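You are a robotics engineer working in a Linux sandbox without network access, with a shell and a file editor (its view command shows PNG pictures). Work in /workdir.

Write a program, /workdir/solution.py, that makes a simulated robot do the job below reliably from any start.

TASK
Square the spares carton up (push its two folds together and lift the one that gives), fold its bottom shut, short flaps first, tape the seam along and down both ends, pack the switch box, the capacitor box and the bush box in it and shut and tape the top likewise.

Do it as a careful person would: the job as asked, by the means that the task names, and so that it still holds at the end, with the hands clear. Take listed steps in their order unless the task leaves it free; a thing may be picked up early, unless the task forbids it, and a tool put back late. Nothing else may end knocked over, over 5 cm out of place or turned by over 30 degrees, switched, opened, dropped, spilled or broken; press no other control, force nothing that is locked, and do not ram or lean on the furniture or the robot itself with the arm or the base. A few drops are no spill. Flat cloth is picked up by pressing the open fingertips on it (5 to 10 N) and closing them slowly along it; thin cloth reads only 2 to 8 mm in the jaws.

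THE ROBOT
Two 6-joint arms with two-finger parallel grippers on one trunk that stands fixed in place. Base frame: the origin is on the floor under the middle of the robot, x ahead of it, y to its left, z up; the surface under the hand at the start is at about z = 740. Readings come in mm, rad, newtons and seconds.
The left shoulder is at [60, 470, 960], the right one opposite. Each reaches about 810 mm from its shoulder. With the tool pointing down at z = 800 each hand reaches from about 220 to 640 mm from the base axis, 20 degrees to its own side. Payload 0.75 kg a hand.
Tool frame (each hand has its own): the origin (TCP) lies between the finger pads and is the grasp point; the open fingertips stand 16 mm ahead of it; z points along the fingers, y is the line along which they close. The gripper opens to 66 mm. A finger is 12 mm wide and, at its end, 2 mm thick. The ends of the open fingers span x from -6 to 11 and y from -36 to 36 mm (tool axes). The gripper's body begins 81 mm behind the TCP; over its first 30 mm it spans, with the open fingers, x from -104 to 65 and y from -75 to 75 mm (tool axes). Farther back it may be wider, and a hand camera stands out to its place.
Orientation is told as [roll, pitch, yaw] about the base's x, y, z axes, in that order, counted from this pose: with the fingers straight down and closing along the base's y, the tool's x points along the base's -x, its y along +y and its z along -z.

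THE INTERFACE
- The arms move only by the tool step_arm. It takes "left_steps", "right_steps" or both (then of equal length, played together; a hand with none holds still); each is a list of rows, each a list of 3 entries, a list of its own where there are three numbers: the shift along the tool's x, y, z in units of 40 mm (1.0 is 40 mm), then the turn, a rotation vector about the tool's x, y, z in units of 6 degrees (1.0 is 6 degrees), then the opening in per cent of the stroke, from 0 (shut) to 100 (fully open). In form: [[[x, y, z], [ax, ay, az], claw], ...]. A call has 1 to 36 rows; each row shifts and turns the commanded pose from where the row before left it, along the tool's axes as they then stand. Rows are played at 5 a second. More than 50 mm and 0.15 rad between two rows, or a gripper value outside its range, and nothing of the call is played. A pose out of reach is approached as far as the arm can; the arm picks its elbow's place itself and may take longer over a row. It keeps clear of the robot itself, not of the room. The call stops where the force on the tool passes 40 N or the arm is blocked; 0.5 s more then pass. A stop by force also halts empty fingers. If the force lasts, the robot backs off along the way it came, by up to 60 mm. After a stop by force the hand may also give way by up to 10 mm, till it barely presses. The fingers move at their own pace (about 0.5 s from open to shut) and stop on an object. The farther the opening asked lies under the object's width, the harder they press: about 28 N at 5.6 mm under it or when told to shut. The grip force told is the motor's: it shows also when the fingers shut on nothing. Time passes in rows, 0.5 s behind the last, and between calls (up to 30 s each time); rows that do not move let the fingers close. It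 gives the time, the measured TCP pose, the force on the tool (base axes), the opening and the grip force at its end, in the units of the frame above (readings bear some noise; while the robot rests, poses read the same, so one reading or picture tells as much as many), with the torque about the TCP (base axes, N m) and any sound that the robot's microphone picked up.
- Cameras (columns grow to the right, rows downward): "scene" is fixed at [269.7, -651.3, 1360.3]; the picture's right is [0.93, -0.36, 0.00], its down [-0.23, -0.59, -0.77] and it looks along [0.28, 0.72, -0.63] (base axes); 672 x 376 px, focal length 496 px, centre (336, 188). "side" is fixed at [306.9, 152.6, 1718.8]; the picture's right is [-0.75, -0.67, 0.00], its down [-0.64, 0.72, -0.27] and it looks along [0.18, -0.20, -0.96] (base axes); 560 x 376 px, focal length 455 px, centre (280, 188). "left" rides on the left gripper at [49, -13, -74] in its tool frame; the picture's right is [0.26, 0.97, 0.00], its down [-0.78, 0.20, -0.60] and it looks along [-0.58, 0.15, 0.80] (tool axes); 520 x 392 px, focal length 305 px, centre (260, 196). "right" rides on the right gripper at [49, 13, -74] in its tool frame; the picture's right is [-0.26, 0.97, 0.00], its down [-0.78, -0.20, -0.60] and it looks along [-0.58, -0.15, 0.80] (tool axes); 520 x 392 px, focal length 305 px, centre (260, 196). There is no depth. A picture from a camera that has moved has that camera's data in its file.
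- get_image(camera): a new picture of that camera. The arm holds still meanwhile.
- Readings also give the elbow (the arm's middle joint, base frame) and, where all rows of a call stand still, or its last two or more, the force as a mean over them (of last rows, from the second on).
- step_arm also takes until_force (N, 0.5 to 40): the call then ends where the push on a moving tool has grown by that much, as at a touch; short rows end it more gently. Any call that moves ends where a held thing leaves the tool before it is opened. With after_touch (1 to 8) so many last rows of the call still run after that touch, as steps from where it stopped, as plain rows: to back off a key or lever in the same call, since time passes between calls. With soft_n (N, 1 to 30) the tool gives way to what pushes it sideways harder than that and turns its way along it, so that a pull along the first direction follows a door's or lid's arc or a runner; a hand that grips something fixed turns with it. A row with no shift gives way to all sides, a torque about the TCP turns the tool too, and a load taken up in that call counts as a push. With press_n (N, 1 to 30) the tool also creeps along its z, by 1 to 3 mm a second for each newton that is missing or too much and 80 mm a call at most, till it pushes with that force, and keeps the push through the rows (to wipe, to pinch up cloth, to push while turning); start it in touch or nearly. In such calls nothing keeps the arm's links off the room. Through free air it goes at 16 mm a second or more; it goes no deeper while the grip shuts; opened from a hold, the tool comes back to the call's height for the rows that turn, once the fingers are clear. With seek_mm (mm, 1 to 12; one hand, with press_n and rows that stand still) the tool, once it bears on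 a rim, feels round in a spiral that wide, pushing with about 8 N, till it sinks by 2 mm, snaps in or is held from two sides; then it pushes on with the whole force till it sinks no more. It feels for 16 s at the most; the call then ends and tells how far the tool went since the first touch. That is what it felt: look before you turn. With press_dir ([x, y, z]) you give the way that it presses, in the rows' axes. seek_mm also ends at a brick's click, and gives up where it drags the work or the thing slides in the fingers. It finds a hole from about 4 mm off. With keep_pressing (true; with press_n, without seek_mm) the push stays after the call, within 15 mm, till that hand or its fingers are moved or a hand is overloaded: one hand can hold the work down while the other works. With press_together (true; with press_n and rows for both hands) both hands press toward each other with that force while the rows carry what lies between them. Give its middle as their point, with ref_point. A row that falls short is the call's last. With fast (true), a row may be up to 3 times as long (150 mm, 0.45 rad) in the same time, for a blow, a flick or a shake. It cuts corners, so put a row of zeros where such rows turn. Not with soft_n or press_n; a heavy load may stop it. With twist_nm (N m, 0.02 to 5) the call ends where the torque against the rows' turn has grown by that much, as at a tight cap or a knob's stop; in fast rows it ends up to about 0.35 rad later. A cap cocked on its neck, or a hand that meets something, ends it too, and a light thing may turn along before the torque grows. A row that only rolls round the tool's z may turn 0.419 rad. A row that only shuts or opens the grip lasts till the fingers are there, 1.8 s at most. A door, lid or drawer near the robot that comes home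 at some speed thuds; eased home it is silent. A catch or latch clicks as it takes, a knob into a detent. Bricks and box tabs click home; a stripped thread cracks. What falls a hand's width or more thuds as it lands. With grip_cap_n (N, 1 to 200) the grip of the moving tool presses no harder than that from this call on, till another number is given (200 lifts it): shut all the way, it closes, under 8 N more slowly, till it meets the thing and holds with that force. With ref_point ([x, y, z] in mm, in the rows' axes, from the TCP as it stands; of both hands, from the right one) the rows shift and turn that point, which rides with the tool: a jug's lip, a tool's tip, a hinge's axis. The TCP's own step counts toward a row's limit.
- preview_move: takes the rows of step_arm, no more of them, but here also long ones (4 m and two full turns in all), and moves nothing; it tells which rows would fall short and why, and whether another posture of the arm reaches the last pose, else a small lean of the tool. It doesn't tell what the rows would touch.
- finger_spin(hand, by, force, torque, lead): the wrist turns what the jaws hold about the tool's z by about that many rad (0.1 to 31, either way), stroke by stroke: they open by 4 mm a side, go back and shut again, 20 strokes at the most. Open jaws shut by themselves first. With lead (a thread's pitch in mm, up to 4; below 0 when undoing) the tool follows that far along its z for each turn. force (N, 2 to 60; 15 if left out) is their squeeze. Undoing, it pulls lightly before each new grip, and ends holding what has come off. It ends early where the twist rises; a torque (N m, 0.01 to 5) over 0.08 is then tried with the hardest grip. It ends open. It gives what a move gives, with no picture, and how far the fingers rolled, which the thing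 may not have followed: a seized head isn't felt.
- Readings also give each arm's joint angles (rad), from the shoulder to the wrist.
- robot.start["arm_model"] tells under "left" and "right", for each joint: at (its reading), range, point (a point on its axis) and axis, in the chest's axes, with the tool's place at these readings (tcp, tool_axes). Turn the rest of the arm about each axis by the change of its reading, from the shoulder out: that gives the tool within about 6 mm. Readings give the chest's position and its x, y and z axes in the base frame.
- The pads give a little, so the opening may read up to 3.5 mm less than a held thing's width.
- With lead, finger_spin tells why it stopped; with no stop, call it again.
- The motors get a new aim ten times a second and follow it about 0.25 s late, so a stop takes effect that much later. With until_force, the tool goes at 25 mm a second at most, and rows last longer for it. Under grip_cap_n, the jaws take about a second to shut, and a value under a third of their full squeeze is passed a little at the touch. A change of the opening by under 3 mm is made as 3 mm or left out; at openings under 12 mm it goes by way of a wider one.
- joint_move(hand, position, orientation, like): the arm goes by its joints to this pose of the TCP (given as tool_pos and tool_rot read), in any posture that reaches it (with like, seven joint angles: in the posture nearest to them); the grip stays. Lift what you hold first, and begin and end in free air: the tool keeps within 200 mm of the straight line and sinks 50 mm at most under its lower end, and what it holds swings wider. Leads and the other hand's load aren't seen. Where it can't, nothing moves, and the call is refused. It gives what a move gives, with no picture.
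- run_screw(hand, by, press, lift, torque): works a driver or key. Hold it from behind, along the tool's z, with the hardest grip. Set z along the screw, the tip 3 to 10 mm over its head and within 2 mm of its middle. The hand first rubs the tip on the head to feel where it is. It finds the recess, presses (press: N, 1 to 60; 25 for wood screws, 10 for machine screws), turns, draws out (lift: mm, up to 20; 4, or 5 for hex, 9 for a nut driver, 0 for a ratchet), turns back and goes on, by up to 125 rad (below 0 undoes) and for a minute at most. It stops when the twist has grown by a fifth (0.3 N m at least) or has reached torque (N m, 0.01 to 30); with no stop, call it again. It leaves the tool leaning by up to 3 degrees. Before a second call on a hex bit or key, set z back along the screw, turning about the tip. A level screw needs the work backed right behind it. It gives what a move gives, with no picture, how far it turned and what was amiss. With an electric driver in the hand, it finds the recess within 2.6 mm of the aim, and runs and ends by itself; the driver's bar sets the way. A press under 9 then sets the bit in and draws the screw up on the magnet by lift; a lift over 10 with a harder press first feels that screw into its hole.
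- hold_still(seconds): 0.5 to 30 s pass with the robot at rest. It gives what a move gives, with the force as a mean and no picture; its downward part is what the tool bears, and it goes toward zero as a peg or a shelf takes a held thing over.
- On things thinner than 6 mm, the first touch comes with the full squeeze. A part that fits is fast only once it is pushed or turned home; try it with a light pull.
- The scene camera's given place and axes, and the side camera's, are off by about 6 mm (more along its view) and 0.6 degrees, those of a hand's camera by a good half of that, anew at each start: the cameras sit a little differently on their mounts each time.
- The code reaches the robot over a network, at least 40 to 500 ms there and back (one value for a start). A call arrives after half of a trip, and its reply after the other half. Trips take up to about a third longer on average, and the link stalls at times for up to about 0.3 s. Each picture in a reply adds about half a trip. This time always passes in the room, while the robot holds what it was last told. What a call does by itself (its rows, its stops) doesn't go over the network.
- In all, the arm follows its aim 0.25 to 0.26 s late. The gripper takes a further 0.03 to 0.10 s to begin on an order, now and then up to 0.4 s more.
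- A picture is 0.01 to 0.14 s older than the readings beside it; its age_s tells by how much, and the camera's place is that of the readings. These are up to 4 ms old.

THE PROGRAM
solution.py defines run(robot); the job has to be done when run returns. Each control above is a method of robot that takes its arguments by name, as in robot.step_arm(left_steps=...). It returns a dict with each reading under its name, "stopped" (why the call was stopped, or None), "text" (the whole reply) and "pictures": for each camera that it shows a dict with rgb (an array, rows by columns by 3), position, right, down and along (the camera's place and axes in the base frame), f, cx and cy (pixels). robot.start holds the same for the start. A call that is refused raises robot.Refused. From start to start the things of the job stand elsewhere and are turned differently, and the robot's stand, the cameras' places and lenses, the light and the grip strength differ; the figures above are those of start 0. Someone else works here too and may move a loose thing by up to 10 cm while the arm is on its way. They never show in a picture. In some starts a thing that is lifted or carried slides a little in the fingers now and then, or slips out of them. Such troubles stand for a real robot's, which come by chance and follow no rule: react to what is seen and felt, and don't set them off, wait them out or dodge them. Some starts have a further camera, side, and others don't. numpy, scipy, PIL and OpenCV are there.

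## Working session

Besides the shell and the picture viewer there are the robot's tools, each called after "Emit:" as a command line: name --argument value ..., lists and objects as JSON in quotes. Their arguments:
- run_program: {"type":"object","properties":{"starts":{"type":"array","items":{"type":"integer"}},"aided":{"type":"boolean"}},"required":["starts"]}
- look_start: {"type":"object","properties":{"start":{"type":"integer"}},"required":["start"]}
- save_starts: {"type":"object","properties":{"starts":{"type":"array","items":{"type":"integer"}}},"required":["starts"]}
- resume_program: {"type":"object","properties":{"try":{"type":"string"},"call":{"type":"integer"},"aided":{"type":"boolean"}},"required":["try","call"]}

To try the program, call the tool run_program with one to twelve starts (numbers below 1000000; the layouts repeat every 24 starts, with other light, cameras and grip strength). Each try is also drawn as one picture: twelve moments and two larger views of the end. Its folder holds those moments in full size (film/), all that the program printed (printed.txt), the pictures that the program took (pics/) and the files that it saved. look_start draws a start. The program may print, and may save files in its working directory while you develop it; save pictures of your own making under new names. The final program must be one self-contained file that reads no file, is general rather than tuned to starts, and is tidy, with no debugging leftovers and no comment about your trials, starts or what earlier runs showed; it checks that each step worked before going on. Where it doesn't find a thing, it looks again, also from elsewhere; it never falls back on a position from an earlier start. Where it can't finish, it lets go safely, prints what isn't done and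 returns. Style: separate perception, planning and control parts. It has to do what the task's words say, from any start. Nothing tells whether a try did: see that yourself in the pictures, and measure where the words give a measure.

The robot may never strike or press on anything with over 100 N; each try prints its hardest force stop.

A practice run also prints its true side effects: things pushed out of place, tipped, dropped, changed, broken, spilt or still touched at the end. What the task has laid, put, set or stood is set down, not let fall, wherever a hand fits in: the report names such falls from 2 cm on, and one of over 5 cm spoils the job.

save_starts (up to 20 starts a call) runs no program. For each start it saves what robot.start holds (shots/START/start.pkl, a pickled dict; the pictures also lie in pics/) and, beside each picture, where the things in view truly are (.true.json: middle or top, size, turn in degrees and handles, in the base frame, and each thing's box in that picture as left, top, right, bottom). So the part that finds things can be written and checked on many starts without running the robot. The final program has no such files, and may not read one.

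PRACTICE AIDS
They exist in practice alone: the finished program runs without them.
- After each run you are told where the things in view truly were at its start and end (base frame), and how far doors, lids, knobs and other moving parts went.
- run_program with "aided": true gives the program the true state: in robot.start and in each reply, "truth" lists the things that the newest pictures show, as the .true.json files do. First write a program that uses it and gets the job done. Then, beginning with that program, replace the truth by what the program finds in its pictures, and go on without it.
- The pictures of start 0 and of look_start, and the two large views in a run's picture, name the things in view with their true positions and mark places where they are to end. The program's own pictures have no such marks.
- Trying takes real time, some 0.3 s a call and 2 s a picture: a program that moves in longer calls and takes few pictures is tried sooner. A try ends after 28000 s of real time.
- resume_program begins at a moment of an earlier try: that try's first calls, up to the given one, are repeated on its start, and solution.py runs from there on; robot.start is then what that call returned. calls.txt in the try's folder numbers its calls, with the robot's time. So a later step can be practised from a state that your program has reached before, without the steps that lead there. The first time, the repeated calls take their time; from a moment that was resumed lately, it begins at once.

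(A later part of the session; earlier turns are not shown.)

View /workdir/runs/070_start9/film.png

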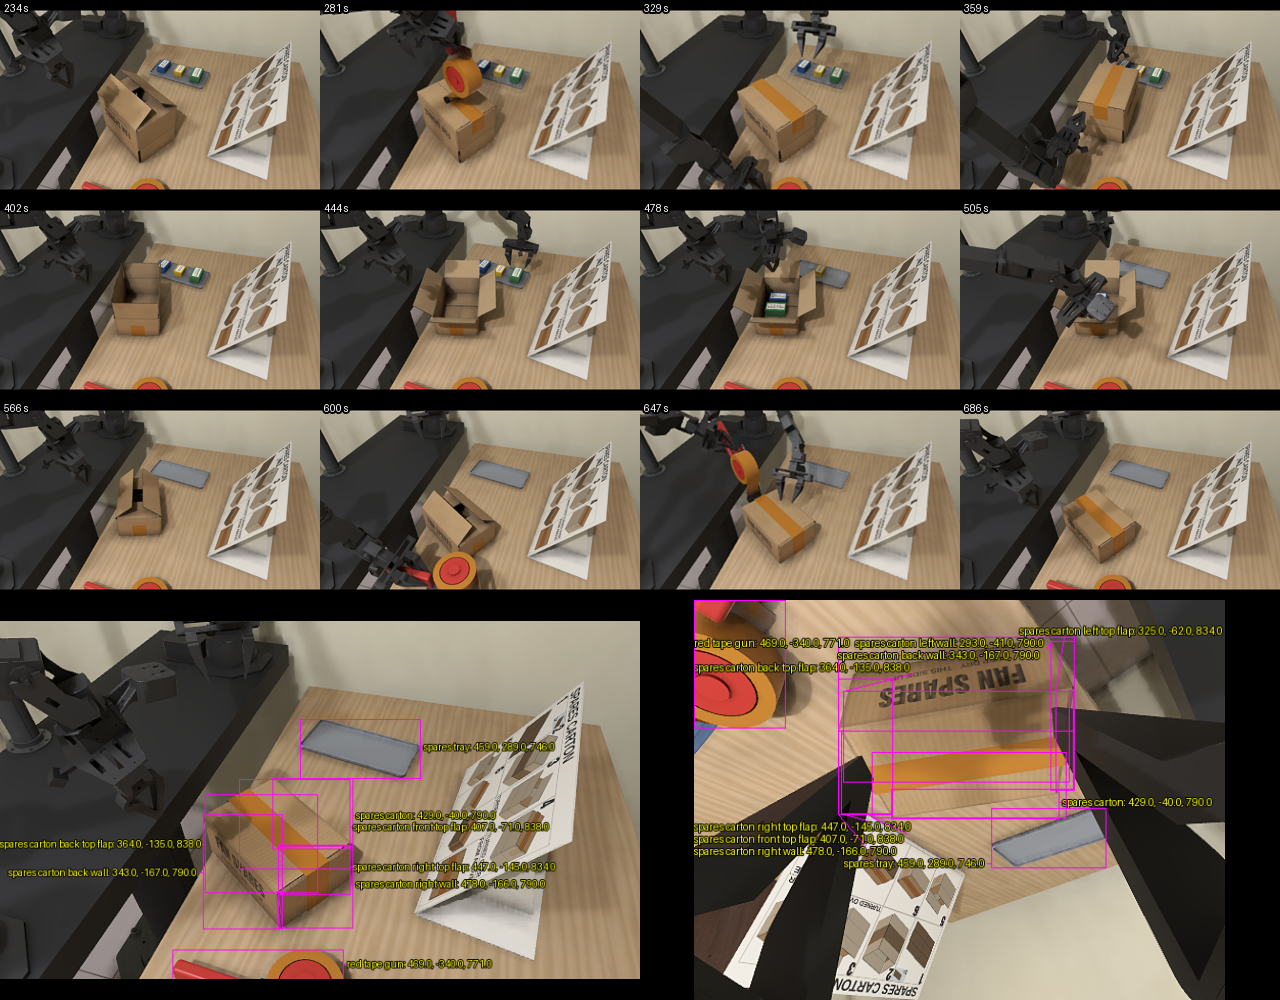

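```bash
cd /workdir; ls; wc -l src/*.py dev/*.py
```

```text
cal
dev
pics
runs
shots
solution.py
src
start0
tools
view
    78 src/p1_base.py
   361 src/p2_control.py
   143 src/p3_views.py
    51 src/p4_flat.py
    54 src/p5_carton.py
    49 src/p6_things.py
    60 src/p7_eyes.py
   185 src/p8_plans.py
   291 src/p9_job.py
    90 dev/aid.py
    33 dev/ba.py
    31 dev/ba2.py
    38 dev/ba3.py
    26 dev/caltest.py
    47 dev/clear.py
   138 dev/dbg.py
    33 dev/design.py
   216 dev/exp.py
    71 dev/flaps.py
    23 dev/geo.py
    28 dev/kin.py
     5 dev/layouts.py
   177 dev/lib.py
   115 dev/lib2.py
    29 dev/scan.py
    17 dev/shape.py
    29 dev/tape.py
  2418 total
```

```bash
cd /workdir; cat src/p1_base.py src/p2_control.py
```

```text
from collections import namedtuple
from functools import cached_property

import cv2
import numpy as np
from scipy import ndimage
from scipy.optimize import least_squares
from scipy.spatial.transform import Rotation

# ---------------------------------------------------------------------------
# Geometry. Millimetres, degrees (joints in radians) and newtons; base frame.
# ---------------------------------------------------------------------------

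X, Y, Z = np.eye(3)
SIDES = (("left", 1), ("right", -1))


class Trouble(Exception):
    """A step cannot be carried through."""


class Mishap(Trouble):
    """An attempt was cut short; another one may work."""


class OutOfReach(Mishap):
    """The robot could not take a pose on the way."""


def vec(*values):
    return np.array(values, float)


def unit(v):
    return v / np.linalg.norm(v)


def sin(degrees):
    return np.sin(np.radians(degrees))


def cos(degrees):
    return np.cos(np.radians(degrees))


def tan(degrees):
    return np.tan(np.radians(degrees))


def bearing(v):
    return np.degrees(np.arctan2(v[1], v[0]))


def wrap(degrees, period=360):
    return (degrees + period / 2) % period - period / 2


def from_rotvec(v):
    return Rotation.from_rotvec(v).as_matrix()


def rotvec(R):
    return Rotation.from_matrix(R).as_rotvec()


def turn(axis, degrees):
    return from_rotvec(unit(axis) * np.radians(degrees))


def angle_between(R1, R2):
    return np.degrees(np.linalg.norm(rotvec(R1.T @ R2)))


def axes(z, x=None, y=None):
    """Axes (as columns) with the given z, and x or y as near as can be to the given one."""
    z = unit(z)
    x = np.cross(y, z) if x is None else x - z * (z @ x)
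    return np.column_stack([unit(x), np.cross(z, unit(x)), z])


# ---------------------------------------------------------------------------
# Control: arm model and motion of the two hands.
# ---------------------------------------------------------------------------

Goal = namedtuple("Goal", "p R gap push", defaults=(None, np.zeros(3)))
Goal.__doc__ = "A TCP pose, the opening in mm (None keeps it) and the force the hand exerts there."

FINGERTIP = vec(0, 0, 16)
FULL_GAP = 66.0
CAMERA_PLACE, CAMERA_AIM = vec(49, -13, -74), vec(-0.44, 0.10, 0.89)
WAY_SHARES = np.linspace(0, 1, 21)

Block = namedtuple("Block", "centre axes half")
Load = namedtuple("Load", "balls weight centre contact", defaults=((), 0, np.zeros(3), np.zeros(3)))
Load.__doc__ = "What a hand carries, in its axes: balls that cover it, its weight, and where it meets the work."


def at_tip(p, R, gap=None, push=np.zeros(3)):
    return Goal(p - R @ FINGERTIP, R, gap, push)


def leaning(side, lean):
    """Fingers down and side by side along x, the hand leaning to its own side with its camera outward."""
    return axes(vec(0, -side * sin(lean), -cos(lean)), x=side * Y)


def block_between(low, high):
    return Block((vec(*low) + high) / 2, np.eye(3), (vec(*high) - low) / 2)


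def distance_to(block, points):
    outside = np.abs((points - block.centre) @ block.axes) - block.half
    return np.linalg.norm(np.maximum(outside, 0), axis=-1) + np.minimum(outside.max(axis=-1), 0)


class Arm:
    """Kinematics of one arm, and how far its soft joints give."""

    LIMITS = np.array([[-3.054, 3.054], [-1.815, 1.222], [0.035, 3.107],
                       [-3.054, 3.054], [-1.833, 2.199], [-3.054, 3.054]])
    UPPER, FORE, HAND = vec(59.55, 0, 300), 300.0, 199.7
    STIFFNESS = vec(85, 254, 259, 51, 330, 50)
    FRICTION = vec(4.0, 10.5, 7.0, 3.0, 2.0, 4.0) / 1000
    SAG = vec(0, 2.7, -1.0, 0, 2.0, 0) / 1000

    def __init__(self, side):
        self.shoulder = vec(60, 470 * side, 960)
        self.sense = -side
        self.offsets = np.zeros(6)

    def chain(self, q):
        """TCP position, tool axes, and a point and the direction of each joint's axis."""
        def about_z(a):
            c, s = np.cos(a), self.sense * np.sin(a)
            return np.array([[c, -s, 0], [s, c, 0], [0, 0, 1]])

        def about_y(a):
            c, s = np.cos(a), np.sin(a)
            return np.array([[c, 0, s], [0, 1, 0], [-s, 0, c]])

        base = about_z(q[0])
        fore = base @ about_y(q[1] + q[2])
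        rolled = fore @ about_z(q[3])
        tool = rolled @ about_y(q[4]) @ about_z(q[5])
        elbow = self.shoulder + base @ about_y(q[1]) @ self.UPPER
        wrist = elbow + self.FORE * fore[:, 2]
        points = np.array([self.shoulder, self.shoulder, elbow, wrist, wrist, wrist])
        directions = np.array([self.sense * Z, base[:, 1], base[:, 1], self.sense * fore[:, 2],
                               rolled[:, 1], self.sense * tool[:, 2]])
        return wrist + self.HAND * tool[:, 2], tool, points, directions

    def pose(self, q):
        return self.chain(q)[:2]

    def postures(self, p, R):
        """Both wrist postures for a pose."""
        w = p - self.HAND * R[:, 2] - self.shoulder
        upper, offset = np.linalg.norm(self.UPPER), np.arctan2(self.UPPER[0], self.UPPER[2])
        bend = np.arccos(np.clip((w @ w - upper ** 2 - self.FORE ** 2) / (2 * upper * self.FORE), -1, 1))
        lift = (np.arctan2(np.hypot(w[0], w[1]), w[2]) - offset
                - np.arctan2(self.FORE * np.sin(bend), upper + self.FORE * np.cos(bend)))
        q = vec(self.sense * np.arctan2(w[1], w[0]), lift, bend + offset, 0, 0, 0)
        M = self.pose(q)[1].T @ R
        return [np.r_[q[:3], self.sense * np.arctan2(k * M[1, 2], k * M[0, 2]),
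                      k * np.arccos(np.clip(M[2, 2], -1, 1)),
                      self.sense * np.arctan2(k * M[2, 1], -k * M[2, 0])] for k in (1, -1)]

    def follow(self, start, p, R):
        """Joint angles near `start` for a pose; damped, so a straight wrist is passed smoothly."""
        q, damping = start, 100.0
        for _ in range(4):
            at, tool, points, directions = self.chain(q)
            J = np.vstack([np.cross(directions, at - points).T, 100 * directions.T])
            error = np.r_[p - at, 100 * rotvec(R @ tool.T)]
            step = np.linalg.solve(J.T @ J + damping * np.eye(6), J.T @ error - damping * (q - start))
            low, high = self.LIMITS.T + self.offsets
            q = np.clip(q + step * min(1, 0.4 / (np.abs(step).max() + 1e-9)), low + 0.03, high - 0.03)
            q[2] = max(q[2], 0.4)
        return q

    def wrist_way(self, start, end):
        """Even steps of the joints; where the wrist has to pass straight, its two rolls pause meanwhile."""
        even = start + (end - start) * WAY_SHARES[:, None]
        if start[4] * end[4] < 0:
            share = np.round(20 * np.clip(start[4] / (start[4] - end[4]), 0.3, 0.7)) / 20
            rolls = np.interp(WAY_SHARES, (0, share - 0.1, share + 0.1, 1), (0, share, share, 1))
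            even[:, 3:] = start[3:] + (end - start)[3:] * rolls[:, None]
            even[:, 4] = np.interp(WAY_SHARES, (0, share - 0.1, share + 0.1, 1),
                                   (start[4], 0.33 * np.sign(start[4]), 0.33 * np.sign(end[4]), end[4]))
        return even

    def way(self, start, end, bulge):
        """Joint angles from start to end, with the TCP going straight or along a bow."""
        first, last = self.pose(start)[0], self.pose(end)[0]
        way = []
        for k, even in zip(WAY_SHARES, self.wrist_way(start, end)):
            q, aim = even.copy(), first + (last - first) * k + bulge * (4 * k * (1 - k)) ** 0.7
            for _ in range(4):
                at, _, points, directions = self.chain(q)
                J = np.cross(directions, at - points)[:3].T
                step = np.linalg.solve(J.T @ J + 900 * np.eye(3), J.T @ (aim - at) - 900 * (q - even)[:3])
                q[:3] = np.clip(q[:3] + np.clip(step, -0.4, 0.4), (-3, -1.75, 0.45), (3, 1.12, 2.98))
            way.append(q)
        return np.array(way)

    def room(self, q):
        """Distance in radians from the joint limits, the stretched elbow and the straight wrist."""
        low, high = self.LIMITS.T + self.offsets
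        return min((q - low).min(), (high - q).min(), q[2] - 0.35, abs(q[4]) - 0.12)

    def as_read(self, q):
        """The pose that the robot takes these true joint angles for."""
        return self.pose(q - self.offsets)

    def give(self, q, forces=()):
        """By how much the joints yield to gravity and to forces that the hand exerts at points in its axes."""
        p, tool, points, directions = self.chain(q)
        torque = np.zeros(6)
        for force, point in forces:
            torque -= np.cross(directions, p + tool @ point - points) @ force
        for weight, where, joints in ((3.87, p - 100 * tool[:, 2], 6), (2.7, points[3], 3), (7.5, points[2], 2)):
            torque[:joints] -= weight * np.cross(directions, where - points)[:joints, 2]
        return torque / 1000 / self.STIFFNESS + self.SAG


class Hand:
    """What one hand was last told, and where it truly is by its last reading."""

    def __init__(self, name, side, reading):
        self.name, self.side, self.arm = name, side, Arm(side)
        self.read(reading)
        self.q, self.push, self.drag = self.joints, np.zeros(3), np.zeros(6)
        self.gap, self.load, self.adrift = FULL_GAP, Load(), False
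        self.aim = (self.arm.pose(self.q - self.give(self.q, self.push))[0], np.diag([-1.0, 1, -1]))

    def read(self, reading):
        def value(key):
            return np.array(reading[f"{self.name}_{key}"], float)

        self.read_joints = value("joint angles")[[0, 1, 3, 4, 5, 6]]
        self.joints = self.read_joints + self.arm.offsets
        self.p, self.R = self.arm.pose(self.joints)
        self.force, self.opening = value("contact_force"), float(value("opening"))

    def calibrate(self, offsets):
        self.q = self.q + offsets - self.arm.offsets
        self.arm.offsets = offsets

    def give(self, q, push):
        return self.arm.give(q, [(push, self.load.contact), (self.load.weight * Z, self.load.centre)])

    def halt(self):
        """After a stop the robot takes its pose of that moment, which isn't told, as its command."""
        self.q, self.push, self.drag = self.joints, -self.force - self.load.weight * Z, np.zeros(6)
        self.aim, self.adrift = self.arm.as_read(self.q - self.give(self.q, self.push)), True

    def settle(self):
        """At rest in free air, a wide miss is the error of the assumed command. Tells if the hand is in place."""
        p, R = self.arm.pose(self.q)
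        there = np.linalg.norm(self.p - p) < 14 and np.abs(self.joints - self.q).max() < 0.3
        if self.adrift or not there:
            self.aim, self.adrift = (self.aim[0] + self.p - p, self.R @ R.T @ self.aim[1]), False
            self.q = self.joints
        return there

    def posture(self, goals):
        """The joint angles at the first goal that leave the most room along all of them, with that room."""
        def rated(start):
            q, room = start, min(self.arm.room(start), 0.2)
            for a, b in zip(goals, goals[1:]):
                count = int(rows_between(a, b, 40, 8)) + 1
                for i in range(1, count + 1):
                    goal = blend(a, b, i / count)
                    q = self.arm.follow(q, goal.p, goal.R)
                    room = min(room, self.arm.room(q) - 0.02 * angle_between(self.arm.pose(q)[1], goal.R))
            return room - 0.004 * np.abs(start - self.q).sum() - 0.02 * (start[4] * self.q[4] < 0), start

        return max(map(rated, self.arm.postures(*goals[0][:2])), key=lambda option: option[0])

    @property
    def goal(self):
        return Goal(*self.arm.pose(self.q), self.gap, self.push)

    @property
    def tip(self):
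        return self.p + self.R @ FINGERTIP

    def balls(self, q):
        """Centres and radii of balls that cover the arm, the hand and what it carries."""
        p, R, points, _ = self.arm.chain(q)
        fingers = [(0, s * (self.gap / 2 + 0.6 * r), z, r) for s in (1, -1) for z, r in ((8, 8), (-20, 14), (-55, 22))]
        body = [(0, y, -96, 26) for y in (-55, -18, 18, 55)] + [
            (-85, 0, -111, 38), (-40, 0, -130, 26), (50, -13 * self.side, -82, 22),
            (0, 0, -130, 45), (0, 0, -175, 38), (0, 0, -215, 38)]
        local = np.array(fingers + body + list(self.load.balls))
        links = np.vstack([np.linspace(points[3], points[2], 6), np.linspace(points[2], points[1], 5)[1:3]])
        return np.vstack([p + local[:, :3] @ R.T, links]), np.r_[local[:, 3], np.full(8, 36)]

    def row(self, q, gap, push):
        """The row that brings the arm to q, leading it by its sag and friction."""
        self.drag = np.clip(self.drag + (q - self.q) / 0.006, -1, 1)
        p, R = self.arm.as_read(q - self.give(q, push) + self.drag * self.arm.FRICTION)
        shift, spin = self.aim[1].T @ (p - self.aim[0]), rotvec(self.aim[1].T @ R)
        shift *= min(1, 49 / (np.linalg.norm(shift) + 1e-9))
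        spin *= min(1, 0.148 / (np.linalg.norm(spin) + 1e-9))
        self.aim = (self.aim[0] + self.aim[1] @ shift, self.aim[1] @ from_rotvec(spin))
        self.q, self.gap, self.push = q, gap, push
        return [(shift / 40).tolist(), (np.degrees(spin) / 6).tolist(), float(np.clip(100 * gap / FULL_GAP, 0, 100))]


def blend(a, b, k):
    return Goal(a.p + (b.p - a.p) * k, a.R @ from_rotvec(rotvec(a.R.T @ b.R) * k),
                a.gap if b.gap is None else b.gap, a.push + (b.push - a.push) * k)


def rows_between(a, b, step, spin):
    return max(np.linalg.norm(b.p - a.p) / step, angle_between(a.R, b.R) / spin,
               np.linalg.norm(b.push - a.push) / 5, 1)


def as_paths(paths):
    """Lists of goals of one length, by hand; a shorter one waits at its end."""
    paths = {name: goals if isinstance(goals, list) else [goals] for name, goals in paths.items()}
    length = max(len(goals) for goals in paths.values())
    return {name: goals + goals[-1:] * (length - len(goals)) for name, goals in paths.items()}


class Control:
    """Moves the hands along paths of goals and takes pictures."""

    def __init__(self, robot):
        self.robot, self.obstacles = robot, list
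        self.hands = {name: Hand(name, side, robot.start) for name, side in SIDES}
        self.left, self.right = self.hands["left"], self.hands["right"]
        self.cameras = list(robot.start["pictures"])

    def call(self, control, **arguments):
        reply = getattr(self.robot, control)(**arguments)
        if "left_tool_pos" in reply:
            for hand in self.hands.values():
                hand.read(reply)
        return reply

    def picture(self, camera):
        return self.call("get_image", camera=camera)["pictures"][camera]

    def lift(self, height, step=15):
        self.move({name: Goal(hand.goal.p + height * Z, hand.goal.R) for name, hand in self.hands.items()}, step)

    def wait(self, seconds):
        self.call("hold_still", seconds=seconds)

    def move(self, paths, step=25, spin=6, rest=1, **options):
        """Straight lines through the goals, at most `step` mm and `spin` degrees a row."""
        paths = as_paths(paths)
        last = {name: self.hands[name].goal for name in paths}
        plan = {name: [(self.hands[name].q,)] for name in paths}
        for goals in zip(*paths.values()):
            count = int(np.ceil(max(rows_between(last[name], goal, step, spin)
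                                    for name, goal in zip(paths, goals)) - 0.01))
            for name, goal in zip(paths, goals):
                for i in range(1, count + 1):
                    g = blend(last[name], goal, i / count)
                    plan[name].append((self.hands[name].arm.follow(plan[name][-1][0], g.p, g.R), g.gap, g.push))
                last[name] = g
        self.play({name: states[1:] for name, states in plan.items()}, rest, **options)

    def swing(self, paths, step=40, spin=7.5, rest=1):
        """Through free air to the first goal of each path, in the posture that suits the whole path."""
        paths = as_paths(paths)
        ends = {name: self.hands[name].posture(goals)[1] for name, goals in paths.items()}
        for _ in range(4):
            ways = self.clearest(ends)
            marks, spent = self.timing(ways, step, spin)
            plan = {}
            for name, way in ways.items():
                gap = self.hands[name].gap if paths[name][0].gap is None else paths[name][0].gap
                states = np.transpose([np.interp(marks, spent, joint) for joint in way.T])
                plan[name] = [(q, gap, np.zeros(3)) for q in states]
            try:
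                self.play(plan, rest)
            except OutOfReach:
                step, spin = 0.6 * step, 0.6 * spin
                continue
            if all([self.hands[name].settle() for name in plan]):
                return
        raise Mishap("an arm does not get to its place")

    def timing(self, ways, step, spin):
        """Where the rows fall on the ways, and the ways' points, both counted in rows' worth of motion."""
        effort = np.zeros(len(WAY_SHARES) - 1)
        for name, way in ways.items():
            poses = [Goal(*self.hands[name].arm.pose(q)) for q in way]
            effort = np.max([effort, np.abs(np.diff(way, axis=0)).max(axis=1) / 0.2,
                             [np.linalg.norm(b.p - a.p) / step for a, b in zip(poses, poses[1:])],
                             [angle_between(a.R, b.R) / spin for a, b in zip(poses, poses[1:])]], axis=0)
        spent = np.r_[0, np.cumsum(effort + 1e-6)]
        return np.linspace(0, spent[-1], int(np.ceil(spent[-1])) + 1)[1:], spent

    def clearest(self, ends):
        """Of several bows to the given joint angles, those that keep best clear of things and of each other."""
        def want(clearance, margin):
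            ramp = np.minimum(clearance[0] + 120 * WAY_SHARES, clearance[-1] + 120 * WAY_SHARES[::-1])
            return (np.maximum(np.minimum(ramp, margin) - clearance, 0) ** 2).sum()

        def option(hand, bulge):
            way = hand.arm.way(hand.q, ends[hand.name], bulge) if hand.name in ends else [hand.q] * len(WAY_SHARES)
            balls = [hand.balls(q) for q in way]
            centres, radii = np.array([b[0] for b in balls]), balls[0][1]
            cost = sum(want((distance_to(block, centres) - radii).min(axis=1), 25) for block in self.obstacles())
            return cost + 0.2 * np.linalg.norm(bulge), way, centres, radii

        def joint_cost(pair):
            (cost_a, _, a, radii_a), (cost_b, _, b, radii_b) = pair
            apart = np.linalg.norm(a[:, :, None] - b[:, None], axis=3) - radii_a[:, None] - radii_b
            return cost_a + cost_b + want(apart.min(axis=(1, 2)), 30)

        options = {name: [] for name in self.hands}
        for bulges in ([(0, 0, 0)], [(0, 0, 60), (0, 0, 120), (0, 70, 50)],
                       [(-70, 0, 100), (0, 0, 180), (-50, 90, 130), (0, 150, 60), (70, 0, 100), (-50, -70, 130)]):
            for name, hand in self.hands.items():
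                if name in ends or not options[name]:
                    options[name] += [option(hand, vec(x, hand.side * y, z)) for x, y, z in bulges]
            best = min(((a, b) for a in options["left"] for b in options["right"]), key=joint_cost)
            if joint_cost(best) < 60:
                break
        return {name: chosen[1] for name, chosen in zip(self.hands, best) if name in ends}

    def play(self, plan, rest, **options):
        """Sends joint states as rows."""
        plan = {name: states + states[-1:] * rest for name, states in plan.items()}
        for first in range(0, len(next(iter(plan.values()))), 36):
            steps = {name + "_steps": [self.hands[name].row(*state) for state in states[first:first + 36]]
                     for name, states in plan.items()}
            reply = self.call("step_arm", **steps, **options)
            if reply["stopped"] or "out of reach" in reply["text"]:
                for name in plan:
                    self.hands[name].halt()
                raise Mishap(reply["stopped"]) if reply["stopped"] else OutOfReach("a pose is out of reach")
```

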